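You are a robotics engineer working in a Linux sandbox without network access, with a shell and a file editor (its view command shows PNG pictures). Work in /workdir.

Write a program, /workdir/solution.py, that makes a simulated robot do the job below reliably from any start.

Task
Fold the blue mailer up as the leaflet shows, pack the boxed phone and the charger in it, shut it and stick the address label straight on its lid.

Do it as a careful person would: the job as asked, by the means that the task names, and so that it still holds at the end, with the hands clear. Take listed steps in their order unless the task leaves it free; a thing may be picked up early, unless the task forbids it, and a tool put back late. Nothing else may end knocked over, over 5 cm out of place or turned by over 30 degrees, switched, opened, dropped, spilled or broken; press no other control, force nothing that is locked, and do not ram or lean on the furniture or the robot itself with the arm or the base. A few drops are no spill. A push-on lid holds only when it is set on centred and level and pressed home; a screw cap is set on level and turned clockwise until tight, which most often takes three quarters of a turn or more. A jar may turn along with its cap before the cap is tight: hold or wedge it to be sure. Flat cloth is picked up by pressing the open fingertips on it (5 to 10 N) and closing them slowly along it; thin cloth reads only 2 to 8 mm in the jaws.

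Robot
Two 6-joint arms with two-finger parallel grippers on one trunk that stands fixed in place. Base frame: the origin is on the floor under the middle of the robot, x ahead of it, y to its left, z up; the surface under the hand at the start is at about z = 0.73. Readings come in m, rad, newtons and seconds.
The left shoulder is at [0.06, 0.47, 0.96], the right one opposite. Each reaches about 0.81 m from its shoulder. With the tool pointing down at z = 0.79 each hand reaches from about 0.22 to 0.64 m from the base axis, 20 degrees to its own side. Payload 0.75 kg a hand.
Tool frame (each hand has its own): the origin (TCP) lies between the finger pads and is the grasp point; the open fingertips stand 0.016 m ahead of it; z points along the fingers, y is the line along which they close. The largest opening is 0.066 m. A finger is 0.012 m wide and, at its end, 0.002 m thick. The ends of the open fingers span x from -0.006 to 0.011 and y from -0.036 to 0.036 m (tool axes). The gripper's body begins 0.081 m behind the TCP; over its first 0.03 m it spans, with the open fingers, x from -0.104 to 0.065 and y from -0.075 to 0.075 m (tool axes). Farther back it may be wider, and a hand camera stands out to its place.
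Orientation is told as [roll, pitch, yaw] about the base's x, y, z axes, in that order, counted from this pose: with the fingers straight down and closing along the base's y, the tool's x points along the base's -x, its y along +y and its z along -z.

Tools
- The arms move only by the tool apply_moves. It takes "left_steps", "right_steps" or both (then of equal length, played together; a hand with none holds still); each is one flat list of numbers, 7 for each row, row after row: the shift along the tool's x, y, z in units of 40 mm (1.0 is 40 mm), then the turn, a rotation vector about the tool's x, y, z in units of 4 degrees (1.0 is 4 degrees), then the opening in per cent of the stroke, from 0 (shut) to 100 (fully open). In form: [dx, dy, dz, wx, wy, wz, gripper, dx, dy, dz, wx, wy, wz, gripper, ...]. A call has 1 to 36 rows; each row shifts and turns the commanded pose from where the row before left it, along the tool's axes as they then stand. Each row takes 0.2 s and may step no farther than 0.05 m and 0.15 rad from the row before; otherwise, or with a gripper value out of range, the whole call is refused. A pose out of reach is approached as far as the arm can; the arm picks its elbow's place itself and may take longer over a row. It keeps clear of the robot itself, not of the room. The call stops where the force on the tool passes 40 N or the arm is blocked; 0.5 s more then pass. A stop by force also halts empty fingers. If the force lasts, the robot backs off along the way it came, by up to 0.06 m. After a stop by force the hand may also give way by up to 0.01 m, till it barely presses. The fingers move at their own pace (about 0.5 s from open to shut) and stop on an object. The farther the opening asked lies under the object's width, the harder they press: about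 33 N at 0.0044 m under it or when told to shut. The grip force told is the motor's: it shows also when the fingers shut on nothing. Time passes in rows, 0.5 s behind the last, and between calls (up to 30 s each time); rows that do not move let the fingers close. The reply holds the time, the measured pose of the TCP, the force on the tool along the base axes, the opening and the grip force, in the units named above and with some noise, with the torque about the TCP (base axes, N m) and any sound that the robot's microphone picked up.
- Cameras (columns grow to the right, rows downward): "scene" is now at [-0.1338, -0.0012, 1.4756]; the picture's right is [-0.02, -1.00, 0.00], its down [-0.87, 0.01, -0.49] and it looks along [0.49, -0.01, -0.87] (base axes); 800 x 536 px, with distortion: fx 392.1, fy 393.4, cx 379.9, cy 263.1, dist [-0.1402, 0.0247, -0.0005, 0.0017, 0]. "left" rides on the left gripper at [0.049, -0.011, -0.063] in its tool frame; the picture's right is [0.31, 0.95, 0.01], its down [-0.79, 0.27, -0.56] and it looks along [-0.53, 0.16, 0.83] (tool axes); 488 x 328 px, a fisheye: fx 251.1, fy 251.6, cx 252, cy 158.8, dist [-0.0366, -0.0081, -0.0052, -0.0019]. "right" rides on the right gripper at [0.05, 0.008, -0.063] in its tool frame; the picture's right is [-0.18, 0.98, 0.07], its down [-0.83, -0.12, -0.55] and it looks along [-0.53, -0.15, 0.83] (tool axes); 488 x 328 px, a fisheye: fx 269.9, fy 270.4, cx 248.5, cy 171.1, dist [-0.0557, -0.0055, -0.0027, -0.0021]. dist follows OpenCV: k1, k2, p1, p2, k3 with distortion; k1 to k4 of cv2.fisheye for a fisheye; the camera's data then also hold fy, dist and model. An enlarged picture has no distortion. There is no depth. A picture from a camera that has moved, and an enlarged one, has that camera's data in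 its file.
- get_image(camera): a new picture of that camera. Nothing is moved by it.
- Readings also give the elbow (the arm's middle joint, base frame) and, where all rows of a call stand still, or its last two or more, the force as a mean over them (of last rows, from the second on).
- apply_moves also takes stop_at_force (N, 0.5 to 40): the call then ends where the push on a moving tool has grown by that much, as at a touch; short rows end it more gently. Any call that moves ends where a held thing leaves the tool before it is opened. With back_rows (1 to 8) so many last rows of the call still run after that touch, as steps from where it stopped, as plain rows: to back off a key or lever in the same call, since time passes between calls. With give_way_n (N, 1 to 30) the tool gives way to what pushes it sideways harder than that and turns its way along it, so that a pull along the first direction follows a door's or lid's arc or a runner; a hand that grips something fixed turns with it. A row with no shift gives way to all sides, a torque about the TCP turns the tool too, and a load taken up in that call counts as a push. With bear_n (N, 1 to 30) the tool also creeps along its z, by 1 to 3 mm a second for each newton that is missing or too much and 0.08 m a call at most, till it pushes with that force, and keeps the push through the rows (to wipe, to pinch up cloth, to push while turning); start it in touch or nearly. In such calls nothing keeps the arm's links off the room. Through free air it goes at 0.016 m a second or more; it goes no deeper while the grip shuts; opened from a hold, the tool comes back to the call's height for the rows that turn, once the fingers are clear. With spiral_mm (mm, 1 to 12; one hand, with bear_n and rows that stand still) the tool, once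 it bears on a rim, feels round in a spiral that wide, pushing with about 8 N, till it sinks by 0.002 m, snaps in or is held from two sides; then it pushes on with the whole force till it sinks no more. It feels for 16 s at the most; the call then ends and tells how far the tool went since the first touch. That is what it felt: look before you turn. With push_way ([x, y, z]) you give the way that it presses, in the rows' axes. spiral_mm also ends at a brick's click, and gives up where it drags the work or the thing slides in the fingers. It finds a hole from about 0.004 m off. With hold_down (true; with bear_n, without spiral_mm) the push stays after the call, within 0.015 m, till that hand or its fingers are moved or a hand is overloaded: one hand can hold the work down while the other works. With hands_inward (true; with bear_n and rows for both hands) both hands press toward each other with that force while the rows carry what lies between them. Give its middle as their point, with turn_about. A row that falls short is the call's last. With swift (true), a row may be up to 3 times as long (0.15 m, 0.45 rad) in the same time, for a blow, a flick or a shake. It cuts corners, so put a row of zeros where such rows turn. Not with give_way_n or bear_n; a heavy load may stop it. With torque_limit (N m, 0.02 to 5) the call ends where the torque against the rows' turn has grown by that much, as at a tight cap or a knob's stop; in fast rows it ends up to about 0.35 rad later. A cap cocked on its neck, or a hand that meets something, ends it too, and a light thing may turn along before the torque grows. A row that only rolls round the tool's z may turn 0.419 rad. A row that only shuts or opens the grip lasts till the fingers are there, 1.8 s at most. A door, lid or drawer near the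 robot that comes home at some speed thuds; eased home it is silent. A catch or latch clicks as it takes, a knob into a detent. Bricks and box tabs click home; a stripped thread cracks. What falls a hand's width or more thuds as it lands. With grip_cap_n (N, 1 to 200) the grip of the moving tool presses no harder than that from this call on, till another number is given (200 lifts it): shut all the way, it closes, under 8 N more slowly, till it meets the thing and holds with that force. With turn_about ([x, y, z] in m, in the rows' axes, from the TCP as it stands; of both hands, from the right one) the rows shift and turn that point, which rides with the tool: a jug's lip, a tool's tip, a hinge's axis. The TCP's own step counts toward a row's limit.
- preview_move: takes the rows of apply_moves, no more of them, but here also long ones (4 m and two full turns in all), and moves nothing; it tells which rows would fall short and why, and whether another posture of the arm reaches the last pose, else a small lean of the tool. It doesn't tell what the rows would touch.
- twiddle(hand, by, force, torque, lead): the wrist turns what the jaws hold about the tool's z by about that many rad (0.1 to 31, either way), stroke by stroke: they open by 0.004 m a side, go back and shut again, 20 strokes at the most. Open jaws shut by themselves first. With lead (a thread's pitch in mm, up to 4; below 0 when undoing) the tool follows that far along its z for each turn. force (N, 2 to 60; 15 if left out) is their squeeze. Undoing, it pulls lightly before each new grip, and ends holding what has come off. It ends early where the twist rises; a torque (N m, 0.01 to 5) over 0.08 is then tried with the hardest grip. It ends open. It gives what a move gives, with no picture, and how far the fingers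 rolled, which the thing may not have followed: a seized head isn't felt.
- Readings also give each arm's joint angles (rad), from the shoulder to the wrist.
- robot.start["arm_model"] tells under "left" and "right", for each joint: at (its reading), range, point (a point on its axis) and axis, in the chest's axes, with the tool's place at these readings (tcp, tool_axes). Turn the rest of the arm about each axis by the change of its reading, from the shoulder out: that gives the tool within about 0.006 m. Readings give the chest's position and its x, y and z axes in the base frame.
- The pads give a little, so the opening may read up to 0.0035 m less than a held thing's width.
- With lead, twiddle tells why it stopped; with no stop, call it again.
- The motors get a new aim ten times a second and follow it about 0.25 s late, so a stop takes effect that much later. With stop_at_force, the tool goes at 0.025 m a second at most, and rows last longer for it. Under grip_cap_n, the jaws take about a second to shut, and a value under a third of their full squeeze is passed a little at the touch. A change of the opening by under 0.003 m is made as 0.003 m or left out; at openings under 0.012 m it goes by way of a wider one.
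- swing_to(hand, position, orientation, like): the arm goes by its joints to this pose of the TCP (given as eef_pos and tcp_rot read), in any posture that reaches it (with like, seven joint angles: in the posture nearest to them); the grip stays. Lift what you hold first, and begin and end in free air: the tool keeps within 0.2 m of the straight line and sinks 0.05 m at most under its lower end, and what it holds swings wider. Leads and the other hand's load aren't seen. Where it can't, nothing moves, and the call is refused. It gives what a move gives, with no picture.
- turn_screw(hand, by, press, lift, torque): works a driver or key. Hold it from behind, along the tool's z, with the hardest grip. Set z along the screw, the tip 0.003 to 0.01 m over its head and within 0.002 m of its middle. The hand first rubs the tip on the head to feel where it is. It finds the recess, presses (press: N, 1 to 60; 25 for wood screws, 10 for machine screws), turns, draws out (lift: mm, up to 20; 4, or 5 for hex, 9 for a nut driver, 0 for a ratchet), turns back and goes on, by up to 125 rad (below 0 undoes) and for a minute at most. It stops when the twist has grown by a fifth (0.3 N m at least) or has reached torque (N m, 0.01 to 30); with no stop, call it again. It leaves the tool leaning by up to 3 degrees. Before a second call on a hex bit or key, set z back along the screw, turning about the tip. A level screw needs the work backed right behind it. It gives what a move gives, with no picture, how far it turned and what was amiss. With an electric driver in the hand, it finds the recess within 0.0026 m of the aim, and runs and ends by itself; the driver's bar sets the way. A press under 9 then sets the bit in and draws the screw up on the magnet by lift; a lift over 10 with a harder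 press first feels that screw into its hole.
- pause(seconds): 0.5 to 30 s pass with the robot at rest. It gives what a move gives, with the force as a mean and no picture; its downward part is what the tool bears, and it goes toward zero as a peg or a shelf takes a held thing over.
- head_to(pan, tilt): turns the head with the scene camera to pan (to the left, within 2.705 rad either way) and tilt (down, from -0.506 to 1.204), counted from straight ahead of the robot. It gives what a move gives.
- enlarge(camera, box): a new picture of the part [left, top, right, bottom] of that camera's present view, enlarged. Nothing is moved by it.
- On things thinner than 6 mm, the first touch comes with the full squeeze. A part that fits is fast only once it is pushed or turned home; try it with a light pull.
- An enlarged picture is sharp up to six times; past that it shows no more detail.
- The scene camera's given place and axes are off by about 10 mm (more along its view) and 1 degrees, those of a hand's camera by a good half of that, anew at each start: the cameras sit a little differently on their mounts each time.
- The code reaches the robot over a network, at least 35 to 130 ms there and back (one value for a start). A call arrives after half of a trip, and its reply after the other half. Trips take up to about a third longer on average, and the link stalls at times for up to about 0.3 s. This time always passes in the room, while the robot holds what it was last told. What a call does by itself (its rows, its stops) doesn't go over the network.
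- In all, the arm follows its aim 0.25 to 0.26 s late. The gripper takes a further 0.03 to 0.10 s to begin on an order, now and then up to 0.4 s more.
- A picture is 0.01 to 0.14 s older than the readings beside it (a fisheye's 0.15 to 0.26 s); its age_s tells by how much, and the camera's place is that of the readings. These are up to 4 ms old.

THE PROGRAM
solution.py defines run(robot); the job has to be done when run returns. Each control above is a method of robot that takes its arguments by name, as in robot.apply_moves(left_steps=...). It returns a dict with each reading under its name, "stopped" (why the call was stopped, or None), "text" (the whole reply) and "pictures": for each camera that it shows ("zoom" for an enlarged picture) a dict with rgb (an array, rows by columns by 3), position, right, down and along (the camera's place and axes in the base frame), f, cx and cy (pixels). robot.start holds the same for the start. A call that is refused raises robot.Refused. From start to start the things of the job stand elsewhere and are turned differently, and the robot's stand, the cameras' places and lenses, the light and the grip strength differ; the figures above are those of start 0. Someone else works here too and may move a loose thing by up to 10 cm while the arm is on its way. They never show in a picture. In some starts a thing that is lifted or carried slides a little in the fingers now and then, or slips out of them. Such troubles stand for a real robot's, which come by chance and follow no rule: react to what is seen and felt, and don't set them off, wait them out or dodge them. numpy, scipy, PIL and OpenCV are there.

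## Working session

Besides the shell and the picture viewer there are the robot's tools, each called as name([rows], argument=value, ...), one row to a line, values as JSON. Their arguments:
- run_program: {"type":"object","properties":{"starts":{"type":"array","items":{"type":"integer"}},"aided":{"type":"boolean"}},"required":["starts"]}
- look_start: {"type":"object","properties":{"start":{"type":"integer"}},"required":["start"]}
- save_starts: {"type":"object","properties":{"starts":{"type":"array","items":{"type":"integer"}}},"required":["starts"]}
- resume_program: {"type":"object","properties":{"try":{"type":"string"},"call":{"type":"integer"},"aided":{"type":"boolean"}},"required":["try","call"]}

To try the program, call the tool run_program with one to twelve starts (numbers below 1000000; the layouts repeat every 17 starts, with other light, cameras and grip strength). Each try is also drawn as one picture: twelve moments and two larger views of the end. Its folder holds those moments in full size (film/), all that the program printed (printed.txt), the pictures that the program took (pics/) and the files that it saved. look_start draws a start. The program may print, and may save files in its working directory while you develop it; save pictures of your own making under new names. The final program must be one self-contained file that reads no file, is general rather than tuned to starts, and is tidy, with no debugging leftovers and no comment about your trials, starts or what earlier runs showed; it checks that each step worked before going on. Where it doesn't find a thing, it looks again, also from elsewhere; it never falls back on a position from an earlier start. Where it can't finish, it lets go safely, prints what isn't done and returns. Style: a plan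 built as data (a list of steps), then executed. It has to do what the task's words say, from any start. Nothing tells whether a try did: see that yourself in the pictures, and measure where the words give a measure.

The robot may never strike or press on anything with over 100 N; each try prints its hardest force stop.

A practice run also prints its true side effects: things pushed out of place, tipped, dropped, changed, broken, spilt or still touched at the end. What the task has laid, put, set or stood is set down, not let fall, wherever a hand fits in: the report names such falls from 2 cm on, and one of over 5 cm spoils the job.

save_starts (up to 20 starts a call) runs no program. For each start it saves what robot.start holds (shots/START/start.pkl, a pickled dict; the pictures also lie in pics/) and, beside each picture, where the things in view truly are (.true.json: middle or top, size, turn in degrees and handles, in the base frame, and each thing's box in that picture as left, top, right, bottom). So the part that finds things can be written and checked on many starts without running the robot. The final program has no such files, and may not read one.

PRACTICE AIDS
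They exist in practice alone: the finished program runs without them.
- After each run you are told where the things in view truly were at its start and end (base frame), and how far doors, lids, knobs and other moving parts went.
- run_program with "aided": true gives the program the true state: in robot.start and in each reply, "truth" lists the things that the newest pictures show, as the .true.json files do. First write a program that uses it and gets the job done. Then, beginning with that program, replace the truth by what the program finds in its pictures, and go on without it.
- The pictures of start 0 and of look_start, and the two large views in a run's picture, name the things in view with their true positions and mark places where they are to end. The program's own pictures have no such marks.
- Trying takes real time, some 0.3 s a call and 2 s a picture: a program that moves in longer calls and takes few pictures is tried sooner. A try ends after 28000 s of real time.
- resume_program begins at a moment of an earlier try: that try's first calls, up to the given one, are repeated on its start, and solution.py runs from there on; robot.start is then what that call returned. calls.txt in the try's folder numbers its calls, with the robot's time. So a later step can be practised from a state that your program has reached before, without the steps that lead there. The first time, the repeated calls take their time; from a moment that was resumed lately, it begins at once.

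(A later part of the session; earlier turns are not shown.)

```bash
cd /workdir && cat exp/dev.py exp/cal.py exp/s1.py; for n in 17 18 20 22 25 26 27 28 29; do echo "#### e$n"; cat exp/e$n.py; done
```

```text
import pickle, sys, os, copy, traceback
np.set_printoptions(suppress=True, linewidth=220, precision=1)
SHORT={'front wall':'FW','back wall':'BW','lid':'LID','tuck flap':'TF'}
for _s in HANDS:
    for _a,_b in (('front ear','fe'),('back ear','be'),('outer wall','ow'),('wall top','wt'),('inner wall','iw'),('lid wing','wg')): SHORT[_s+' '+_a]=_s[0].upper()+_b
ABORT=True
class Spy:
    def __init__(s,robot): s.r=robot; s.start=robot.start; s.Refused=robot.Refused; s.n=0; s.truth={}; s.fresh={}; s.note(robot.start)
    def note(s,r):
        for t in r.get('truth') or []: s.truth[t['name']]=t; s.fresh[t['name']]=t
        f=s.fresh; m=f.get('blue mailer'); P='blue mailer '
        if m and r.get('truth'):
            X=rot_z(np.radians(m['yaw']+90))[:,0]
            for par,ch,sg in (('back wall','back ear',1),('front wall','front ear',-1),('lid','lid wing',1)):
                for h in HANDS:
                    c=f.get(P+h+' '+ch)
                    if c and P+par not in f and (par!='lid' or P+'back wall' in f):
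                        a=np.array(c['axis'])*SIDE[h]; a=np.degrees(np.arctan2(sg*a[2],a@X)); a=(a+90)%360-90
                        f[P+par]={'now':a-(f[P+'back wall']['now'] if par=='lid' else 0)}
    def __getattr__(s,name):
        def f(**k):
            s.n+=1
            if name not in('get_image','enlarge'): s.fresh={}
            r=getattr(s.r,name)(**k); s.note(r)
            if r.get('stopped'):
                print('   STOP',s.n,r['stopped'][:160])
                if 'its limit' in r['stopped'] and ABORT: raise RuntimeError('force stop')
            for line in r['text'].split('\n'):
                key=line.split(':')[0]
                if name not in('get_image','enlarge') and not key.startswith(('left_','right_','left joints','right joints','chest','head pan','stopped','stops so')) and key!='t': print('   TEXT',s.n,line[:200])
            return r
        return f
def angles(spy):
    out=[]
    for n,t in spy.fresh.items():
        if 'now' in t and n.startswith('blue mailer'): out.append((list(SHORT).index(n[12:]) if n[12:] in SHORT else 3,'%s %.0f'%(SHORT.get(n[12:],n[12:]),t['now']+0.01)))
    m=spy.fresh.get('blue mailer')
    return ' '.join(o for _,o in sorted(out))+(' | %s y%.0f t%s'%(m['centre'],m['yaw']+90,m['tilt']) if m else '')
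def report(body,B,tag,hands=HANDS):
    s=''
    for h in hands:
        W=body.where(h); G=body.arms[h].goal.T; tip=apply(inv(B)@W,[0,0,TIP])*1000
        s+=' %s tip%s e%s F%s'%(h[0].upper(),tip,tip-apply(inv(B)@G,[0,0,TIP])*1000,np.round(np.array(body.reply[h+'_force'])@B[:3,:3]).astype(int))
    print('#%d'%body.robot.n,tag,s,angles(body.robot))
class _P(pickle.Pickler):
    def persistent_id(s,o):
        if isinstance(o,type) and globals().get(o.__name__) is o and o.__module__==Spy.__module__: return o.__name__
class _U(pickle.Unpickler):
    def persistent_load(s,n): return globals()[n]
def dump(o,path):
    with open(path,'wb') as f: _P(f).dump(o)
def load(path): return _U(open(path,'rb')).load()
def checkpoint(body,name,extra):
    r=body.robot; body.robot=None; dump((body,extra,r.n,r.truth),'ck_%s.pkl'%name); body.robot=r; print('CHECKPOINT',name,'call',r.n,'t',body.reply['t'])
def restore(spy,path):
    body,extra,spy.n,spy.truth=load('/workdir/runs/'+path); body.robot=spy
    for a in body.arms.values():
        if isinstance(a.goal,np.ndarray): a.goal=Aim(a.goal); a.strain=np.zeros(6)
    return body,extra
def run(robot):
    sys.stdout=open('out.txt','w',buffering=1)
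    try: main(Spy(robot))
    except Exception: traceback.print_exc(file=sys.stdout)
def tp(B,tip,R,at=(0,0,TIP),F=(0,0,0),g=None):
    return Aim(B@pose(R,np.array(tip)/1000-R@np.array(at)),B[:3,:3]@np.array(F,float),at,g)
def zoom(body,B,centre=(0.04,0,0.04),half=0.24):
    u=body.wide.project(apply(B,centre)); w=half*body.wide.f[0]/0.87
    return body.look('scene',[u[0]-w,u[1]-w*.67,u[0]+w,u[1]+w*.67])
def ang(body,*names):
    inv_={v:k for k,v in SHORT.items()}; f=body.robot.fresh
    return '/'.join(('%.0f'%(f['blue mailer '+inv_[n]]['now']+0.01) if 'blue mailer '+inv_[n] in f else '?') for n in names)
def rep(body,B,h,tag,*names):
    a=body.arms[h]; f=apply(inv(B)@body.where(h),a.goal.at)*1000; F=np.array(body.reply[h+'_force'])@B[:3,:3]; m=body.robot.fresh.get('blue mailer')
    print('#%d %s %s e%s F%s q5 %.1f g%.1f %s'%(body.robot.n,tag,np.round(f).astype(int),f-apply(inv(B)@a.goal.T,a.goal.at)*1000,np.round(F).astype(int),body.joints(h)[4],body.reply[h+'_grip_width']*1000,ang(body,*names)),'%s y%.0f t%s'%(m['centre'],m['yaw']+90,m['tilt']) if m else '')
LONG={'front':'front wall','back':'back wall','lid':'lid','flap':'tuck flap'}
for _s in HANDS:
    for _a,_b in (('front ear','front ear'),('back ear','back ear'),('outer','outer wall'),('top','wall top'),('inner','inner wall'),('wing','lid wing')): LONG[_s+' '+_a]=_s+' '+_b
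def true_box(job):
    f=job.body.robot.fresh; P=[]
    for n,l in LONG.items():
        t=f.get('blue mailer '+l)
        if t: job.angles[n]=t['now']
    for n in ('front','back','left outer','right outer'):
        t=f.get('blue mailer '+LONG[n])
        if t and 'pivot' in t: P.append((PANELS[n][1],t['pivot']))
    m=f.get('blue mailer')
    if m:
        P.append((np.zeros(3),m['centre'])); yaw=np.radians(m['yaw']+90); a,b=map(np.array,zip(*P))
        x=least_squares(lambda x:np.r_[(apply(flat_pose(x[0],x[1],0,x[2]),a)-b)[:,:2].ravel(),(x[2]-yaw)*0.057],[0.3,0,yaw]).x
        job.box=flat_pose(x[0],x[1],job.box[2,3],x[2])
def note(job,h,tag,*names): rep(job.body,job.box,h,tag,*names)
def save(job,name): b=job.body; job.body=None; checkpoint(b,name,job); job.body=b
def resume(robot,path):
    body,job=restore(robot,path)
    if isinstance(job,np.ndarray): B=job; job=Job(body); job.box=B
    job.body=body; return job
def spot(panel,p,**a):
    T=panel_pose(panel,{k.replace('_',' '):v for k,v in a.items()}); return 1000*apply(T,mm(*p)),T[:3,2]
def see(job): zoom(job.body,job.box); true_box(job)
def fine(job,h,tag):
    f=job.body.robot.fresh; r=job.body.reply; a=job.body.arms[h]; p=apply(inv(job.box)@job.body.where(h),a.goal.at)*1000
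    print('#%d'%job.body.robot.n,tag,[f.get('blue mailer %s %s'%(job.side,n),{}).get('now') for n in('outer wall','wall top','inner wall','back ear')],p,np.round(r[h+'_force']),r[h+'_grip_width'],r[h+'_grip_force'],f.get('blue mailer',{}).get('tilt'),[(k,r[k]) for k in r if 'sound' in k or 'hear' in k])
def startup(robot):
    body=Body(robot)
    for h in HANDS: body.swing(h,pose(DOWN,(0.3,0.36*SIDE[h],0.98)))
    body.call('head_to',pan=0,tilt=0.95)
    body.wide=v=body.look('scene'); B,sc=find_blank(v,0.73)
    v=zoom(body,B,(0.06,0,0),0.29); S=[(v,match_blank(v,B))]; B,e=calibrate(body,S,B)
    C=pose(p=B[:3,3])
    for p,az,tilt,spin in [((50,150,170),0,10,180),((70,150,110),0,25,180),((20,170,100),90,5,140),((40,140,130),180,25,100),((80,150,90),0,0,80),((40,150,120),180,25,30),((0,140,100),30,30,90),((0,130,120),100,15,200)]:
        body.move({h:[tp(C,np.array(p)*[1,SIDE[h],1],lean(az*SIDE[h],tilt,spin*SIDE[h]))] for h in HANDS},step=0.03,rest=2)
        for h in HANDS:
            body.arms[h].learn_lag(body.reply); v=body.look(h); m=match_blank(v,B)
            if m is not None: S.append((v,m))
    B,e=calibrate(body,S,B); print(len(S),B[:3,3]*1000,np.degrees(yaw_of(B)),e)
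    body.move({h:[tp(B,(0,170*SIDE[h],120),lean(0,0,150*SIDE[h]))] for h in HANDS},step=0.03); report(body,B,'ready')
    checkpoint(body,'cal',B)
    return body,B
def keyed(table,a):
    t=np.array(table,float); return [np.interp(a,t[:,0],c) for c in t.T[1:]]
BACK_EAR=[(0,-2,26,265,62),(20,-4,26,262,57),(40,-5,24,255,50),(60,-7,20,250,38),(80,-14,13,246,22),(100,-17,8,240,8),(120,-21,3,238,0),(140,-25,2,236,0),(160,-29,2,238,0)]
FRONT_EAR=[(0,-3,12,240,0),(90,-11,10,240,0),(160,-3,12,240,0)]
def ear(job,h,wall,w,hold=3,table=None):
    name='left %s ear'%wall; N=(h[0].upper()+wall[0]+'e','FW','BW'); job.touch=[h+' '+wall+' ear']
    back=wall=='back'; job.angles[wall]=w
    def A(a,F=3,off=0,up=0):
        *l,g=keyed(table or (BACK_EAR if back else FRONT_EAR),a); R=tilted(*l); fi=np.sign(R[0,1])
        p,n=touching(name,{wall:w,name:a},((1 if back else -1)*88,np.interp(a,[20,60],[127,124])),R,[fi] if g>1 else [-1,1])
        return job.at(h,p-n*off-R[:,2]*up,R,g,fi,F*n)
    job.go(h,A(0,0,9,50),A(0,0,9),step=20); note(job,h,'at',*N)
    for a in (40,80,120,145,168):
        job.angles[h+' '+wall+' ear']=a
        job.go(h,*[A(b) for b in ((20,a) if a==40 else (a-20,a) if a<130 else (a,))],step=8); note(job,h,a,*N)
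        if a in(80,168) and back: zoom(job.body,job.box)
    job.body.call('pause',seconds=hold); job.angles[h+' '+wall+' ear']=90
    job.go(h,A(145,0),A(120,0),A(100,0),A(100,0,8,45),step=12); note(job,h,'free',*N)
def park(job,h,spin): job.go(h,job.at(h,(-20,190,130),lean(80,15,spin)))
def prop(job,h,x=-3,F=20):
    def A(b,z,F=0): return job.at(h,(x-0.1*z,48+0.28*z,z),tilted(b,16 if b==0 else 10,280 if b==0 else 262),0,0,(0,0,-F))
    job.go(h,job.at(h,(-30,100,100),tilted(-13,10,262)),A(-13,80),A(-13,9),step=20); job.go(h,A(-13,3),A(-13,2,F),step=4); job.angles['back']=70; job.go(h,A(0,2,F),step=6)
    return lambda:job.go(h,A(-13,2,F),A(-13,3),A(-13,80),step=15)
def stand_back(job,h,to=93,spin=0):
    R=lean(90,20,spin); b=job.angles['back']; l=job.angles['lid']; job.touch=[h+' wing']
    def A(a,off=0,up=0):
        p,n=touching('left wing',{'back':a,'lid':l},(176,116),R,[-1,1]); return job.at(h,p-n*off-R[:,2]*up+[0,up,0],R)
    job.go(h,A(b,12,40),A(b,12),step=20)
    job.angles['back']=to; job.go(h,A(b),A((b+to)/2),A(to),step=10,rest=10); note(job,h,'stood','BW','LID',h[0].upper()+'be'); job.angles['back']=88
    return lambda:job.go(h,A(to-20),A(to-20,5,40),step=12)
def side(job,h,x=-18):
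    H=h[0].upper(); N=(H+'ow',H+'wt',H+'iw',H+'fe',H+'be','BW'); job.touch=[h+' inner',h+' outer',h+' top']
    def ang(a,f=0):
        job.angles.update({h+' outer':a,h+' top':f/2,h+' inner':f/2}); return {'left outer':a,'left top':f/2,'left inner':f/2}
    R=tilted(-3,10,0); fi=-np.sign(R[1,1])
    def A(a,f,low,F=4,off=0):
        T=panel_pose('left inner',ang(a,f)); R=tilted(-3-a/15,10,0); p=1000*apply(T,mm(x,215.1,0))+[0,2+low/7+off,-low]
        return job.at(h,p,R,0,0,[0,-F,0])
    job.go(h,job.at(h,(x,228,50),R),job.at(h,(x,224,8),R)); job.go(h,job.at(h,(x,222,3),R),job.at(h,(x,213,3),R,force=(0,-3,0)),step=4); note(job,h,'on',*N)
    for aa in(((8,22,18),(16,38,18)),((32,50,18),),((52,50,18),(72,48,18))):
        job.go(h,*[A(*a) for a in aa],step=8); note(job,h,aa[-1],*N)
    zoom(job.body,job.box)
    def B(f):
        T=panel_pose('left inner',{'left outer':90,'left top':min(0.8*f,85),'left inner':f-min(0.8*f,85)}); ang(90,f)
        out=np.interp(f,[45,65,80,130],[10,24,24,0]); R=tilted(np.interp(f,[45,65,80,130],[-9,-7,-7,-12]),out,0)
        p=1000*apply(T,mm(x+f/18,199,0))+[0,np.interp(f,[20,90],[2,0]),0]
        g=(95.5+np.interp(f,[65,75],[12,0])-p[1])/np.cos(np.radians(out)) if f>50 else 0
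        return job.at(h,p,R,min(g,66),fi,[0,-3,4*T[2,2]-2*(f>80)])
    for ff in((45,),(55,65),(75,),(90,),(105,120),(140,160),(175,)):
        job.go(h,*[B(f) for f in ff],step=6); note(job,h,ff[-1],*N)
        if ff[-1] in(75,160): zoom(job.body,job.box)
def wall_grip(job,h,g=0,F=0,z=20,**k):
    job.go(h,job.at(h,(-8-0.16*(z-20),90,z),tilted(-12,0,0),g,0,(0,0,-F)),**k)
def shift(job,h,goal):
    A=job.body.arms[h].goal; T=goal@inv(job.box)@A.T
    job.go(h,Aim(A.T,at=A.at),step=10); job.box=goal
    job.go(h,Aim(T,at=A.at),step=8); job.go(h,Aim(T,A.force,A.at))
def tip_box(job,o,angle=32):
    """o holds; box rolls toward the other side"""
    A=job.body.arms[o].goal; s=-SIDE[o]; p=mm(0,93.4*s,0); B=job.box; h=HANDS[s<0]
    def X(a): R=turn(EX,-s*a); return B@pose(R,p-R@p)@inv(B)
    def G(a,F):
        T=X(a)@A.T; return Aim(T,(0,0,-F),apply(inv(T)@B,p))
    job.go(o,G(0,0),G(angle/2,4),G(angle,4),step=12,rest=12); note(job,o,'tipped',*[h[0].upper()+k for k in('ow','wt','iw')],'FW','BW')
    job.box=X(angle)@B; job.angles[h+' outer']=angle; zoom(job.body,B); job.box=B; job.angles[h+' outer']=10
    job.go(o,G(angle/2,0),G(0,0),A,step=12)
def ear_grip(job,h):
    def A(z,g,F=0): return job.at(h,(13-0.1*z,89.5,z),tilted(-26,0,0),g,0,(0,0,-F))
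    N=('FW','BW',h[0].upper()+'fe',h[0].upper()+'be'); job.touch=['ear']
    job.go(h,job.at(h,(-15,150,100),tilted(-12,2,0),36),A(80,36),A(22,30),step=20); job.go(h,A(22,0),grip={h:0},grip_cap_n=5,rest=6); note(job,h,'light',*N)
    job.go(h,A(6,0,10),step=2,rest=2); note(job,h,'slid',*N); job.angles.update(back=90,front=90)
    job.go(h,A(6,0,10),grip_cap_n=200,rest=3); note(job,h,'hard',*N)
def flap_at(job,h,lid,flap=0,g=0,off=0,F=(0,0,0),d=33):
    A=job.at(h,(209.5+d+0.14*off,57+off,1.5),turn(EZ,-8)@lean(90,90,0),g,on=panel_pose('flap',{'back':90,'lid':lid,'flap':flap})); A.force=job.box[:3,:3]@np.array(F,float); return A
def lock(job,h):
    job.side=h; job.touch=['outer','ear','inner','top']
    for r in (-9,0,-10,0):
        job.go(h,job.at(h,(-8,90,16),tilted(-13,r,0),0,0,(0,0,-20)),step=3,rest=1); fine(job,h,('roll',r))
    wall_grip(job,h,0,0,16); wall_grip(job,h,24,0,16,rest=2); fine(job,h,'open'); wall_grip(job,h,24,0,80)
    R=tilted(-13,0,0)
    job.go(h,job.at(h,(-10,85,80),R),job.at(h,(-10,85,68),R)); job.go(h,job.at(h,(-10,85,61),R,force=(0,0,-16)),step=3,rest=2)
    job.go(h,job.at(h,(-10,85,62),R),job.at(h,(-10,85,80),R)); fine(job,h,'seated')
def thing(job,name):
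    t=job.body.robot.truth[name]; return flat_pose(*t['centre'][:2],job.box[2,3],np.radians(t['yaw'])),np.array(t['size'])*1000
def pack(job,h,name,z):
    P,size=thing(job,name); P=inv(job.box)@P; p=P[:3,3]*1000; spin=(np.degrees(yaw_of(P))-30)%180+30; R=lean(0,0,spin); job.touch=[]; w=size[1]
    job.go(h,job.at(h,p+[0,0,150],R,66),job.at(h,p+[0,0,70],R,66),rest=1); job.body.look(h)
    job.go(h,job.at(h,p+[0,0,25],R,66)); job.go(h,job.at(h,p+[0,0,5],R,66),step=6); job.go(h,job.at(h,p+[0,0,5],R,0),grip={h:0},grip_cap_n=20,rest=6); note(job,h,'grip')
    job.go(h,job.at(h,p+[0,0,40],R),step=10,carrying=True); note(job,h,'lifted'); R=lean(0,0,90)
    job.go(h,job.at(h,p+[0,0,90],lean(0,0,spin)),job.at(h,(-10,220,90),R),job.at(h,(-4,0,90),R),job.at(h,(-1,0,z+25),R),step=20,carrying=True); note(job,h,'over'); zoom(job.body,job.box)
    job.go(h,job.at(h,(-1,0,z+5),R),step=4,rest=1); note(job,h,'down','LID','FW')
    job.go(h,job.at(h,(-1,0,z+5),R,w+5),grip={h:(w+5)/1000},grip_cap_n=200,rest=2); note(job,h,'open')
    job.go(h,job.at(h,(-1,0,z+25),R,w+8),step=5); job.go(h,job.at(h,(-4,0,90),R,w+8),job.at(h,(-10,220,120),R,66)); see(job); print(job.body.robot.truth[name])
def wing(job,h,top=155,hold=4):
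    N=(h[0].upper()+'wg','LID','TF'); job.touch=[h+' wing']
    def A(a,F=3,off=0,out=0):
        R=lean(np.interp(a,[0,60,150],[75,90,108]),72,180)
        p,n=touching('left wing',{'back':90,'left wing':a},(165,122),R,[-1,1]); return job.at(h,p-n*off-R[:,2]*out,R,0,0,F*n)
    job.go(h,A(0,0,14,50),A(0,0,14),step=20)
    for aa in ((0,20,40),(60,80,100),(120,140,top)):
        job.angles[h+' wing']=aa[-1]; job.go(h,*map(A,aa),step=8); note(job,h,aa[-1],*N)
    zoom(job.body,job.box); job.body.call('pause',seconds=hold); job.angles[h+' wing']=90
    job.go(h,A(135,0),A(110,0),A(90,0),A(90,0,0,40),step=12); note(job,h,'free',*N)
#### e17
def see(job): zoom(job.body,job.box); true_box(job)
def main(robot):
    job=resume(robot,'018_start8/ck_cal.pkl'); body=job.body
    h='left'; o='right'; job.watch=N=('Lwg','LID','BW'); job.touch=['wing','lid','outer']
    job.drag(flat_pose(0.315,0.01,job.box[2,3],0.05)); job.go(o,job.at(o,(0,170,100),lean(90,10,200))); true_box(job)
    job.go(h,job.at(h,(120,140,100),lean(180,15,0)))
    job.prise(h,(166,131.8),90,30,0,28); note(job,h,'free',*N); see(job)
    job.hold(o,-10,55,lean(90,15,250),20)
    R=lean(90,45,0); x=176
    job.go(h,job.at(h,(x,150,60),R,36,-1),job.at(h,(x,142,9),R,36,-1)); job.go(h,job.at(h,(x,136,3),R,36,-1),job.at(h,(x,120,3),R,36,-1),step=8); note(job,h,'under',*N)
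    job.go(h,job.at(h,(x,104,16),R,30,-1),job.on_wing(h,40),step=6,rest=3); note(job,h,'pinch',*N)
    job.go(h,*[job.on_wing(h,w,a,6) for a,w in ((15,40),(30,35),(45,20),(60,10),(75,0))],step=12); note(job,h,75,*N)
    job.let_go(o,(-20,30,60)); job.go(o,job.at(o,(-20,230,120),lean(0,0,150)))
    job.go(h,*[job.on_wing(h,w,a,l) for a,w,l in ((90,-10,6),(102,-10,6),(85,0,0),(70,5,0),(55,12,0))],step=15); note(job,h,55,*N)
    job.angles.update(back=51,lid=0)
    job.go(h,job.on_wing(h,12,55,0,40),job.on_wing(h,12,55,0,40,45)); job.go(h,job.at(h,(30,200,110),lean(0,0,90)))
    see(job); report(body,job.box,'half')
    job.drag(flat_pose(0.375,0,job.box[2,3],0))
    job.both(lambda h:job.at(h,(-20,170,110),lean(80,15,90)),lambda h:job.at(h,(-30,170,110),lean(80,15,260))); see(job); report(body,job.box,'dragged'); save(job,'fwd')
    job.watch=N=('FW','BW'); job.touch=['front']; y=40
    job.prise(h,(-110,y),180,-10,270,37,3.5); note(job,h,'free',*N); true_box(job); save(job,'fp')
    job.hold(o,15,15,lean(90,30,270),22,40); note(job,o,'hold',*N)
    def R(a): return turn(EY,-3)@lean(90,np.interp(a,[30,100],[10,25]),270)
    job.go(h,job.at(h,(-113,y,30),R(0),66,1));job.go(h,job.at(h,(-113,y,3),R(0),66,1),step=10); note(job,h,'bite',*N)
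    for a,g in ((20,66),(35,66),(50,55),(65,45),(80,35),(95,30),(110,30),(125,30),(138,30),(143,30)):
        job.angles['front']=a
        if a<90: p,n=spot('front',(-110,y,0),front=a); p=p-15*EZ; F=6*n+[4*n[2],0,-2*n[0]*n[2]]
        else: p,n=spot('front',(-95,y,0),front=a); F=8*n
        job.go(h,job.at(h,p,R(a),g,1,F),step=6); note(job,h,a,*N)
    zoom(body,job.box)
    body.call('pause',seconds=14)
    job.angles['front']=85
    job.go(h,*[job.at(h,spot('front',(-95,y,0),front=a)[0],R(a),30,1) for a in (125,105,85,70)],step=10)
    job.let_go(h); note(job,h,'free',*N); see(job); save(job,'fw')
#### e18
def main(robot):
    job=resume(robot,'026_start8/ck_fp.pkl'); body=job.body; job.angles.update(back=36,front=13)
    h='left'; o='right'; N=('FW','BW'); y=42
    job.hold(o,32,12,lean(90,30,270),22,28); note(job,o,'hold',*N)
    def R(a): return turn(EY,-3)@lean(90,np.interp(a,[30,100],[10,25]),270)
    job.go(h,job.at(h,(-113,y,30),R(0),66,1));job.go(h,job.at(h,(-113,y,3),R(0),66,1),step=10); note(job,h,'bite',*N)
    def A(a):
        g=np.interp(a,[35,95],[66,30])
        if a<90: p,n=spot('front',(-110,y,0),front=a); p=p-15*EZ; F=6*n+[3*n[2],0,-2*n[0]*n[2]]
        else: p,n=spot('front',(-95,y,0),front=a); F=8*n
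        return job.at(h,p,R(a),g,1,F)
    job.go(h,*[A(a) for a in (20,35,50,65,80,95,110)],step=6); note(job,h,110,*N)
    for a in (125,135,142,148):
        job.angles['front']=a; job.go(h,A(a),step=6); note(job,h,a,*N,'Lfe')
    zoom(body,job.box)
    body.call('pause',seconds=14)
    job.angles['front']=85
    job.go(h,*[job.at(h,spot('front',(-95,y,0),front=a)[0],R(a),30,1) for a in (125,105,85,75)],step=10)
    job.let_go(h,(0,30,60)); note(job,h,'free',*N); job.let_go(o,(0,20,70)); job.hold(o,-22,55,lean(90,15,250),20,via=(0,0,75)); see(job); save(job,'fw')
    N=('Lwg','LID','BW','FW'); job.touch=['wing']
    job.go(h,job.at(h,(40,190,120),lean(0,0,180)),job.at(h,(100,190,120),lean(60,20,0)),job.on_wing(h,22,36,0,44,50))
    def W(g): return job.at(h,1000*apply(panel_pose('left wing',{'back':36,'left wing':8}),mm(176,110,1.5)),panel_pose('left wing',{'back':36,'left wing':25})[:3,:3]@lean(90,90,0),g)
    job.go(h,W(44),step=15); job.go(h,job.on_wing(h,25,36),rest=3,step=3); note(job,h,'pinch',*N)
    job.go(h,*[job.on_wing(h,w,a,6) for a,w in ((45,20),(60,10),(75,0),(83,0))],step=12); note(job,h,88,*N); job.angles['back']=83
    job.let_go(o,(-10,30,80)); job.go(o,job.at(o,(-20,230,120),lean(0,0,150)))
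    for a,w in ((100,-5),(115,-10),(130,-15),(142,-18),(147,-18)):
        job.angles['back']=min(a,141); job.angles['left wing']=w
        job.go(h,job.on_wing(h,w,a,8),step=10); note(job,h,a,*N)
    zoom(body,job.box); body.call('pause',seconds=25); job.angles['back']=85
    job.go(h,*[job.on_wing(h,w,a,l) for a,w,l in ((135,-15,4),(120,-10,3),(105,-5,2),(87,0,1))],step=15); note(job,h,a,*N)
    job.go(h,job.on_wing(h,0,87,1,40),job.on_wing(h,0,87,1,40,50)); job.go(h,job.at(h,(30,220,110),lean(60,20,0)))
    see(job); report(body,job.box,'up'); note(job,h,'up',*N); save(job,'up')
    body.call('pause',seconds=30); see(job); note(job,h,'later',*N)
#### e20
def main(robot):
    job=resume(robot,'027_start8/ck_up.pkl'); body=job.body; job.angles.update(back=81.4,front=85,lid=4); job.touch=[]
    for h,o in (HANDS,HANDS[::-1]):
        park(job,h,260); park(job,o,260); see(job); note(job,o,'parked','BW','LID'); job.touch=[]
        leave=prop(job,o); note(job,o,'prop','BW','LID'); true_box(job)
        ear(job,h,'back',70); park(job,h,240); leave(); job.touch=['front']
        job.clamp(o); true_box(job); ear(job,h,'front',90); park(job,h,240)
        if h=='left': job.touch=['front']; job.unclamp(o)
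    job.go(h,job.at(h,(-30,200,130),lean(80,15,120)),job.at(h,(-30,200,130),lean(80,15,0)))
    see(job); report(body,job.box,'ears'); save(job,'ears')
    ear_grip(job,h); job.touch=['front']; job.unclamp(o); park(job,o,240); job.go(o,job.at(o,(-20,280,150),lean(80,15,120)),job.at(o,(-20,280,150),lean(80,15,0))); see(job); report(body,job.box,'grip'); save(job,'grip')
#### e22
def main(robot):
    job=resume(robot,'036_start8/ck_grip.pkl'); body=job.body; h,o=HANDS; N=('Low','Lwt','Liw','BW','FW','LID')
    job.touch=['outer','ear']
    job.hold(h,-20,145,tilted(-4,14,0),14)
    tip_box(job,o); job.let_go(h,(0,20,70)); note(job,h,'creased',*N); true_box(job); save(job,'creased')
    side(job,h); job.touch+=['ear']
    wall_grip(job,h,0,0,step=3,rest=5,grip_cap_n=7); note(job,h,'light',*N); save(job,'rolled')
    wall_grip(job,h,0,14,12,step=3,rest=2); note(job,h,'slide',*N)
    wall_grip(job,h,0,12,12,step=3,rest=4,grip_cap_n=200); note(job,h,'hard',*N)
    wall_grip(job,h,0,0,14); wall_grip(job,h,24,0,14,rest=3); note(job,h,'open',*N); see(job)
    wall_grip(job,h,24,0,20); wall_grip(job,h,0,0,20,rest=3); wall_grip(job,h,0,12,20)
    report(body,job.box,'side'); save(job,'side')
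#### e25
def main(robot):
    job=resume(robot,'039_start8/ck_left.pkl'); body=job.body; o,h=HANDS; N=('Row','Rwt','Riw','BW','FW'); job.touch=['outer','ear','inner','top']
    lock(job,o); wall_grip(job,o,30,0,80); wall_grip(job,o,24,0,20); wall_grip(job,o,0,0,20,rest=3); wall_grip(job,o,0,10,20)
    shift(job,o,flat_pose(0.36,0.035,job.box[2,3],0.0)); see(job)
    job.hold(h,-20,145,tilted(-4,14,0),14)
    tip_box(job,o,32); job.let_go(h,(0,20,70)); note(job,h,'creased',*N); true_box(job); save(job,'creased')
    side(job,h); job.touch+=['ear']
    wall_grip(job,h,24,0,20,step=3); wall_grip(job,h,24,3,11,step=3); note(job,h,'low',*N)
    wall_grip(job,h,0,0,12,step=3,rest=4); note(job,h,'hard',*N)
    lock(job,h)
    job.go(h,job.at(h,(-20,170,150),lean(80,15,0),40)); body.swing(h,body.arms[h].goal.T); see(job)
    report(body,job.box,'side'); save(job,'sides')
    N=('LID','TF','BW'); job.touch=['flap']
    job.go(h,job.at(h,(-10,200,170),lean(80,15,120),40),job.at(h,(30,170,190),lean(70,45,260),40),flap_at(job,h,0,0,40,50),flap_at(job,h,0,0,40),step=20)
    job.go(h,flap_at(job,h,0),rest=3); note(job,h,'pinch',*N)
    for a in (-20,-40,-60,-36):
        job.angles['lid']=a; job.go(h,flap_at(job,h,a),step=12); note(job,h,a,*N)
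    job.touch=['outer','ear','inner','top']
    wall_grip(job,o,0,0,20); wall_grip(job,o,24,0,20,rest=2); wall_grip(job,o,24,0,80); job.go(o,job.at(o,(-20,250,150),lean(80,15,90),66)); body.swing(o,body.arms[o].goal.T); see(job)
    report(body,job.box,'back'); save(job,'back')
    pack(job,o,'boxed phone',3); pack(job,o,'charger',20); save(job,'packed')
#### e26
def main(robot):
    job=resume(robot,'039_start8/ck_left.pkl'); body=job.body; h,o=HANDS; job.side=h; job.touch=['outer','ear','inner','top']
    fine(job,h,'start')
    wall_grip(job,h,0,24,20,rest=2); fine(job,h,'push')
    for r in (-7,8,16,0):
        job.go(h,job.at(h,(-8,90,20),tilted(-13,r,0),0,0,(0,0,-20)),step=3,rest=2); fine(job,h,('roll',r))
    for cap in (10,6,3,1):
        wall_grip(job,h,0,2,20,rest=5,grip_cap_n=cap); fine(job,h,cap)
    wall_grip(job,h,24,0,20,rest=3,grip_cap_n=200); fine(job,h,'open'); wall_grip(job,h,24,0,80)
    R=tilted(-12,0,0)
    job.go(h,job.at(h,(-8,86,80),R),job.at(h,(-8,86,68),R))
    for F in ((0,0,-15),(0,0,-30),(0,-8,-30),(0,6,-30)):
        job.go(h,job.at(h,(-8,86,62),R,force=F),step=3,rest=5); fine(job,h,F)
    job.go(h,job.at(h,(-8,86,63),R),job.at(h,(-8,86,80),R)); fine(job,h,'free')
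    job.go(h,job.at(h,(-30,200,130),lean(80,15,0))); zoom(body,job.box,(0,0.08,0.03),0.07)
    job.go(o,job.at(o,(-50,150,130),lean(80,15,90)),job.at(o,(-20,0,110),tilted(-15,8,90),20),job.at(o,(-8,-30,25),tilted(-15,8,90),24),step=15,rest=2); v=body.look(o)
    u=v.project(apply(job.box,mm(0,86,3))); body.look(o,[u[0]-45,u[1]-30,u[0]+45,u[1]+30]); fine(job,o,'look')
    body.call('pause',seconds=30); fine(job,o,'later')
#### e27
def main(robot):
    job=resume(robot,'046_start8/ck_packed.pkl'); body=job.body; L,R=HANDS; N=('LID','TF','BW'); job.touch=['flap']; F=(0,0,-6)
    job.go(R,flap_at(job,R,-30,0,30),grip={R:.03},step=3); job.go(R,flap_at(job,R,-30),rest=3)
    job.angles['lid']=0; job.go(R,flap_at(job,R,-15),flap_at(job,R,0,F=F),step=12); note(job,R,0,*N)
    for aa in ((20,40,60),(80,100,120),(135,),(147,)):
        job.angles['flap']=aa[-1]; job.go(R,*[flap_at(job,R,0,a,F=F) for a in aa],step=12); note(job,R,aa[-1],*N)
    zoom(body,job.box)
    job.go(L,job.at(L,(20,220,150),lean(70,30,150),0),job.at(L,(60,200,140),lean(75,72,180),0)); body.call('pause',seconds=8)
    job.angles['flap']=75; job.go(R,*[flap_at(job,R,0,a,F=F) for a in (125,100,75)],step=12); note(job,R,75,*N); true_box(job); save(job,'flap')
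    wing(job,L); job.touch=['flap']
    job.go(L,flap_at(job,L,0,75,16,60),flap_at(job,L,0,75,16),step=15); job.go(L,flap_at(job,L,0,75),rest=2); note(job,L,'pinch',*N); zoom(body,job.box)
    job.go(R,flap_at(job,R,0,75),flap_at(job,R,0,75,16),rest=1); job.go(R,flap_at(job,R,0,75,16,60),job.at(R,(40,190,160),lean(75,72,180),0)); job.go(L,flap_at(job,L,0,75,F=F))
    wing(job,R); see(job); job.touch=['flap']; save(job,'wings')
    for l in (20,40,55):
        job.angles['lid']=l; job.go(L,flap_at(job,L,l,85),step=10); note(job,L,l,*N,'Lwg','Rwg')
    zoom(body,job.box); save(job,'ajar')
#### e28
def main(robot):
    job=resume(robot,'047_start8/ck_ajar.pkl'); body=job.body; L,R=HANDS; N=('LID','TF','BW','FW'); job.touch=['flap','lid']; true_box(job)
    def P(l,F=4,off=0,d=55,pull=0):
        p,n=spot('lid',(110.4+d,4,0),back=90,lid=l); return job.at(R,p-n*(off+1),tilted(20,54,175),0,0,F*n-pull*EX)
    def Q(l,f,off=0,up=0):
        Rr=tilted(-18,14,195); p,n=touching('flap',{'back':90,'lid':l,'flap':f},(248,0),Rr,[-1,1]); return job.at(L,p-n*off+[0,0,up],Rr,0,0,4*n*(off==0))
    job.angles['lid']=48; job.go(L,flap_at(job,L,48,82),step=5)
    job.go(R,job.at(R,(30,130,150),tilted(10,40,180)),P(48,0,40),P(48,0,8)); job.go(R,P(48),step=3); note(job,R,'on',*N)
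    job.go(L,flap_at(job,L,48,78),flap_at(job,L,48,78,16),rest=1); job.go(L,flap_at(job,L,48,78,16,50),step=15); note(job,R,'off',*N)
    job.go(L,job.at(L,(-60,120,120),lean(70,40,160),0),Q(48,78,14,10)); note(job,L,'at',*N)
    for f in (95,110,122):
        job.angles.update(flap=f,lid=50); body.move({L:[Q(50,f)],R:[P(50,pull=3)]},step=0.004); note(job,L,f,*N)
    zoom(body,job.box)
    for l in (58,65):
        job.angles['lid']=l; body.move({L:[Q(l,122)],R:[P(l,pull=3)]},step=0.003); note(job,R,l,*N)
    job.angles['flap']=103
    job.go(L,Q(65,105,0,4),Q(65,105,12,25),job.at(L,(-70,190,130),tilted(0,15,180)),step=20); note(job,R,'tucked',*N); zoom(body,job.box); save(job,'tucked')
    for l,F in ((72,6),(80,8),(86,10),(90,10),(90,16),(90,24)):
        job.angles['lid']=l; job.go(R,P(l,F),step=4,rest=2); note(job,R,(l,F),*N)
    body.call('pause',seconds=10)
    job.go(R,P(90,0),P(90,0,30),step=5); note(job,R,'free',*N); job.go(R,job.at(R,(-90,200,150),tilted(0,10,180))); zoom(body,job.box)
    for i in range(1): body.call('pause',seconds=15); note(job,R,'later',*N)
    save(job,'shut')
    t=robot.truth['address label']; zoom(body,np.eye(4),t['centre'],0.11)
#### e29
def main(robot):
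    job=resume(robot,'049_start8/ck_tucked.pkl'); body=job.body; L,R=HANDS; N=('LID','TF','BW','FW'); job.touch=['flap','lid']; true_box(job)
    def P(l,F=2,off=0,d=85):
        p,n=spot('lid',(110.4+d,30,0),back=90,lid=l); return job.at(L,p-n*off,tilted(0,8,180),0,0,F*n)
    job.let_go(R,(0,10,50)); note(job,R,'off',*N); job.go(R,job.at(R,(-20,200,170),tilted(0,20,180)),job.at(R,(-120,400,200),tilted(0,0,180)))
    job.go(L,P(60,0,40),P(60,0,5))
    for l,F in ((72,2),(80,2),(86,2),(90,3),(90,7)):
        job.angles['lid']=l; job.go(L,P(l,F),step=4,rest=2); note(job,L,(l,F),*N)
    for wait in (1,15,30):
        job.go(L,P(90,6),step=4); body.call('pause',seconds=wait)
        job.go(L,P(90,0),P(80,0),P(70,0),P(60,0),step=3); note(job,L,'free',*N)
    job.go(L,job.at(L,(-90,200,150),tilted(0,10,180))); zoom(body,job.box)
    body.call('pause',seconds=15); note(job,L,'later',*N)
    save(job,'shut')
    t=robot.truth['address label']; zoom(body,np.eye(4),t['centre'],0.11)
```

```bash
cd /workdir && cat dry.py exp/geo.py opt.py build.sh show.sh last.sh lib.py; ls runs | tail -8
```

```text
"""offline kinematic dry run: python3 dry.py exp/eN.py ; prints min clearances per go()/move call"""
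exec(open('/workdir/lib.py').read()); exec(open('/workdir/exp/geo.py').read())
import itertools, functools
def dense(P,n=5):
    H=ConvexHull(P); E={tuple(sorted(e)) for s in H.simplices for e in itertools.combinations(s,2)}
    return np.vstack([P]+[P[a]+(P[b]-P[a])*np.linspace(0,1,2+int(np.linalg.norm(P[b]-P[a])/0.006))[1:-1,None] for a,b in E]),np.unique(np.round(H.equations,6),axis=0)
@functools.lru_cache(None)
def parts(o,h): return {k:dense(v) for k,v in hand_parts(o/1000,h).items()}
PAN={n:dense(np.vstack([np.c_[c,c[:,0]*0+z] for z in (0,CARD)])) for n,(_,_,_,c) in PANELS.items()}
def gap(A,TA,B,TB):
    X=inv(TB)@TA
    a=(apply(X,A[0])@B[1][:,:3].T+B[1][:,3]).max(1).min(); b=(apply(inv(X),B[0])@A[1][:,:3].T+A[1][:,3]).max(1).min()
    return min(a,b)*1000
PLAT=dense(np.array([(x,y,z) for x in(0.1,0.19) for y in(-.5,.5) for z in(.7,.833)]))
FEED=[]
def clear(job,st,moving):
    out={}
    def put(k,g,what):
        if k not in out or g<out[k][0]: out[k]=(g,what)
    for h in moving:
        T,o=st[h]; o2=[k for k in HANDS if k!=h][0]
        for n,P in parts(round(o*1000),h).items():
            put('plat',gap(P,T,PLAT,np.eye(4)),h[0]+n)
            if FEED: put('feed',gap(P,T,*FEED),h[0]+n)
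            if n[0]!='f': put('table',(apply(T,P[0])[:,2].min()-job.box[2,3])*1000,h[0]+n)
            for m,Q in parts(round(st[o2][1]*1000),o2).items(): put('hands',gap(P,T,Q,st[o2][0]),h[0]+n+'/'+m)
            for m,Q in PAN.items():
                if n[0]=='f' and (m=='floor' or any(k in m for k in getattr(job,'touch',()))): continue
                put('fing' if n[0]=='f' else 'body',gap(P,T,Q,job.box@panel_pose(m,job.angles)),h[0]+n+'/'+m)
    return out
class Dry:
    Refused=Exception
    def __init__(s): s.n=0; s.truth={}; s.fresh={}; s.start={}
JOB=[None]; ROWS=[]; SNAPS=[]
_cf=Arm.command_for
def cf(self,goal):
    r=_cf(self,goal); ROWS.append((self.hand,self.q.copy(),{h:(a.goal.T,a.opening) for h,a in JOB[0].body.arms.items()})); return r
Arm.command_for=cf
def call(self,name,**k):
    self.robot.n+=1; r=dict(self.reply); r['stopped']=None
    r['t']+=k.get('seconds',0)+0.5+0.2*len(k.get('left_steps',k.get('right_steps',[])))/7
    for h,a in self.arms.items():
        q=a.q-a.offsets; T=forward(h,q)[0]; r[h+'_eef_pos']=T[:3,3]; r[h+'_tcp_rot']=Rotation.from_matrix(T[:3,:3]@DOWN).as_euler('xyz'); r[h+'_joint angles']=np.insert(q,2,0); r[h+'_grip_width']=max(a.opening,0.002)
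    self.reply=r; return r
Body.call=call
Body.look=lambda self,*a:self.wide
_mv=Body.move
def mv(self,paths,*a,**k):
    ROWS.clear(); r=_mv(self,paths,*a,**k); best={}
    for h,q,st in ROWS[::-3]:
        for key,v in clear(JOB[0],st,[h]).items():
            if key not in best or v[0]<best[key][0]: best[key]=v
    Q=np.array([q for _,q,_ in ROWS]); f=sys._getframe(1)
    while f.f_code.co_name in('go','both'): f=f.f_back
    w=' '.join('%s %.0f(%s)'%(k,*v) for k,v in best.items() if v[0]<(3 if k=='fing' else 12))
    if Q[:,4].min()<0.35: w+=' q5 %.2f'%Q[:,4].min()
    if Q[:,2].min()<0.6: w+=' q3 %.2f'%Q[:,2].min()
    if abs(Q[:,5]).max()>2.8: w+=' q6 %.2f'%abs(Q[:,5]).max()
    if Q[:,4].max()>2.05: w+=' q5 %.2f'%Q[:,4].max()
    if w: print('  %s:%d %s'%(f.f_code.co_name,f.f_lineno,'+'.join(h[0] for h in paths)),w)
    return r
Body.move=mv
_res=resume
def resume(robot,path):
    JOB[0]=_res(robot,path); t=robot.truth.get('address label')
    if t: FEED[:]=[dense(np.array([(x,y,z) for x in(-.06,.06) for y in(-.04,.11) for z in(-.075,0)])),flat_pose(*t['centre'],np.radians((t['yaw']+180)%180-180))]
    return JOB[0]
def note(*a): pass
def report(*a): pass
def fine(*a): pass
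def save(job,name):
    print('t',job.body.reply['t'])
def zoom(body,*a,**k):
    job=JOB[0]; it=solids(job.box,job.angles,{h:(a.goal.T,a.opening) for h,a in body.arms.items()}); c=apply(job.box,[0,0,.07])
    SNAPS.append(np.vstack([draw(it,apply(job.box,e),c,(360,260),800) for e in ([-.8,.05,.45],[-.1,.9,.3])]))
if __name__=='__main__':
    for f in sys.argv[1:]: exec(compile(open(f).read(),f,'exec'))
    try: main(Dry())
    except Trouble as e: print("TROUBLE",e,[(f.name,f.lineno) for f in traceback.extract_tb(e.__traceback__)][1:3])
    finally:
        if SNAPS: cv2.imwrite('/workdir/pics/dry.png',np.hstack(SNAPS[-4:])[...,::-1])
def hand_parts(o,h='left'):
    def box(x,y,z): return np.array([(a,b,c) for a in x for b in y for c in z],float)
    o=o*500; P={}
    for s in (1,-1):
        P['finger%+d'%s]=np.vstack([box((-4,8),(o,o+2),(16,)),box((-28,28),(o,o+22),(-44,-81))])*[1,s,1]
    P['cam']=box((38,70),(-30*SIDE[h],0),(-86,-58)); P['rail']=np.vstack([box((-24,24),(-75,75),(-105,-81)),box((-35,35),(-20,20),(-111,-81))]); P['d405']=box((-104,-35),(-22,22),(-125,-85)); P['motor']=box((-30,30),(-35,35),(-220,-111))
    return {k:v/1000 for k,v in P.items()}
from scipy.spatial import ConvexHull
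def draw(items,eye,target,size=(520,400),f=1500):
    """items: (points, colour) convex solids"""
    z=unit(np.array(target)-eye); x=unit(np.cross(z,EZ)); C=inv(pose(np.column_stack([x,np.cross(z,x),z]),eye))
    im=np.full((size[1],size[0],3),235,np.uint8); zb=np.zeros(size[::-1]); V,U=np.mgrid[:size[1],:size[0]]
    for P,col in items:
        P=apply(C,P); H=ConvexHull(P); uv=P[:,:2]/P[:,2:]*f+np.array(size)/2
        for s,e in zip(H.simplices,H.equations):
            if e[3]<=0: continue
            m=cv2.fillConvexPoly(np.zeros(size[::-1],np.uint8),np.round(uv[s]).astype(np.int32),1)>0
            w=-(e[0]*(U[m]-size[0]/2)/f+e[1]*(V[m]-size[1]/2)/f+e[2])/e[3]; w=np.minimum(w,1/P[s,2].min()); k=w>zb[m]; vv,uu=V[m][k],U[m][k]
            zb[vv,uu]=w[k]; im[vv,uu]=np.array(col)*(0.55+0.45*max(0,e[:3]@unit([-.4,-.7,-.6])))
    return im
def solids(B,angles,hands):
    it=[]
    for n,(_,_,_,c) in PANELS.items(): it.append((apply(B@panel_pose(n,angles),np.vstack([np.c_[c,c[:,0]*0+z] for z in (0,CARD)])),(90,140,240)))
    for h,(T,o) in hands.items(): it+=[(apply(T,P),(230,120,110) if h=='left' else (120,200,120)) for P in hand_parts(o,h).values()]
    return it
"""attitude search helper"""
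src=open('/workdir/dry.py').read(); exec(src[:src.index("if __name__")])
from scipy.optimize import minimize
def tilted(lx,ly,spin): return lean(np.degrees(np.arctan2(ly,lx)),np.hypot(lx,ly),spin)
def margins(job,h,A,angles,touch,pushers,low=22,other=None,extra=()):
    out=[]; T=A.T; Ps={m:job.box@panel_pose(m,angles) for m in PAN}
    for n,P in parts(round(A.opening*1000),h).items():
        W=apply(T,P[0]); lo,hi=W.min(0)-.03,W.max(0)+.03
        if lo[0]<0.19: out.append((gap(P,T,PLAT,np.eye(4)),n+'/plat'))
        if n[0]!='f': out.append(((W[:,2].min()-job.box[2,3])*1000-low+10,n+'/table'))
        for E in extra: out.append((gap(P,T,*E),n+'/extra'))
        if other is not None:
            for m,Q in parts(round(other.opening*1000),'right' if h=='left' else 'left').items():
                V=apply(other.T,Q[0][:16])
                if (V.max(0)>lo).all() and (V.min(0)<hi).all(): out.append((gap(P,T,Q,other.T),n+'/o'+m))
        for m,Q in PAN.items():
            if (n in pushers and m in touch) or (n[0]=='f' and m=='floor'): continue
            V=apply(Ps[m],Q[0][:24])
            if (V.max(0)>lo).all() and (V.min(0)<hi).all(): out.append((gap(P,T,Q,Ps[m])+(4 if n[0]=='f' else 0),n+'/'+m))
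    q=inverse(h,T)
    if q is None: out.append((-50,'reach'))
    else: out+=[((q[4]-0.25)*100,'q5'),((2.95-abs(q[5]))*100,'q6'),((q[2]-0.45)*100,'q3'),((1.22-q[1])*100,'q2')]
    return sorted(out)
def search(f,x0,scale,pull=0.02,cap=18,n=250):
    x0=np.array(x0,float)
    def c(u):
        m=np.array([g for g,_ in f(x0+u*scale)]); return (np.maximum(cap-m,0)**2).sum()**.5+pull*((u*scale)**2).sum()**.5
    r=minimize(c,np.zeros(len(x0)),method='Nelder-Mead',options=dict(maxfev=n,initial_simplex=np.vstack([np.zeros(len(x0)),np.eye(len(x0))])))
    x=x0+r.x*scale; return x,' '.join('%.0f %s'%m for m in f(x)[:3])
#!/bin/bash
cd /workdir; cat src/*.py exp/dev.py "$@" > solution.py; python3 -m py_compile solution.py
#!/bin/bash
cd /workdir; ./last.sh $3; d=$(ls -dt runs/* | head -1); python3 mont.py pics/m.png ${2:-3} $((1500/${2:-3})) $(ls $d/pics/*.png | tail -${1:-3})
#!/bin/bash
cd /workdir; d=$(ls -dt runs/* | head -1); echo $d; cat $d/out.txt | cut -c1-${1:-230}
import glob,pickle,json,sys
for _f in sorted(glob.glob('/workdir/src/*.py')): exec(compile(open(_f).read(),_f,'exec'))
exec(open('/workdir/exp/dev.py').read())
def shot(s):
    r=pickle.load(open(f'/workdir/shots/{s}/start.pkl','rb')); T={}
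    for c in ('scene','left','right'):
        for t in json.load(open(f'/workdir/shots/{s}/pics/000_{c}.true.json'))['things']: T[t['name']]=t
    return r,T
def pic(path):
    d=json.load(open(path[:-4]+'.json')); d['rgb']=cv2.imread(path)[...,::-1]; return View(d)
043_start8
044_start8
045_start8
046_start8
047_start8
048_start8
049_start8
050_start8
```

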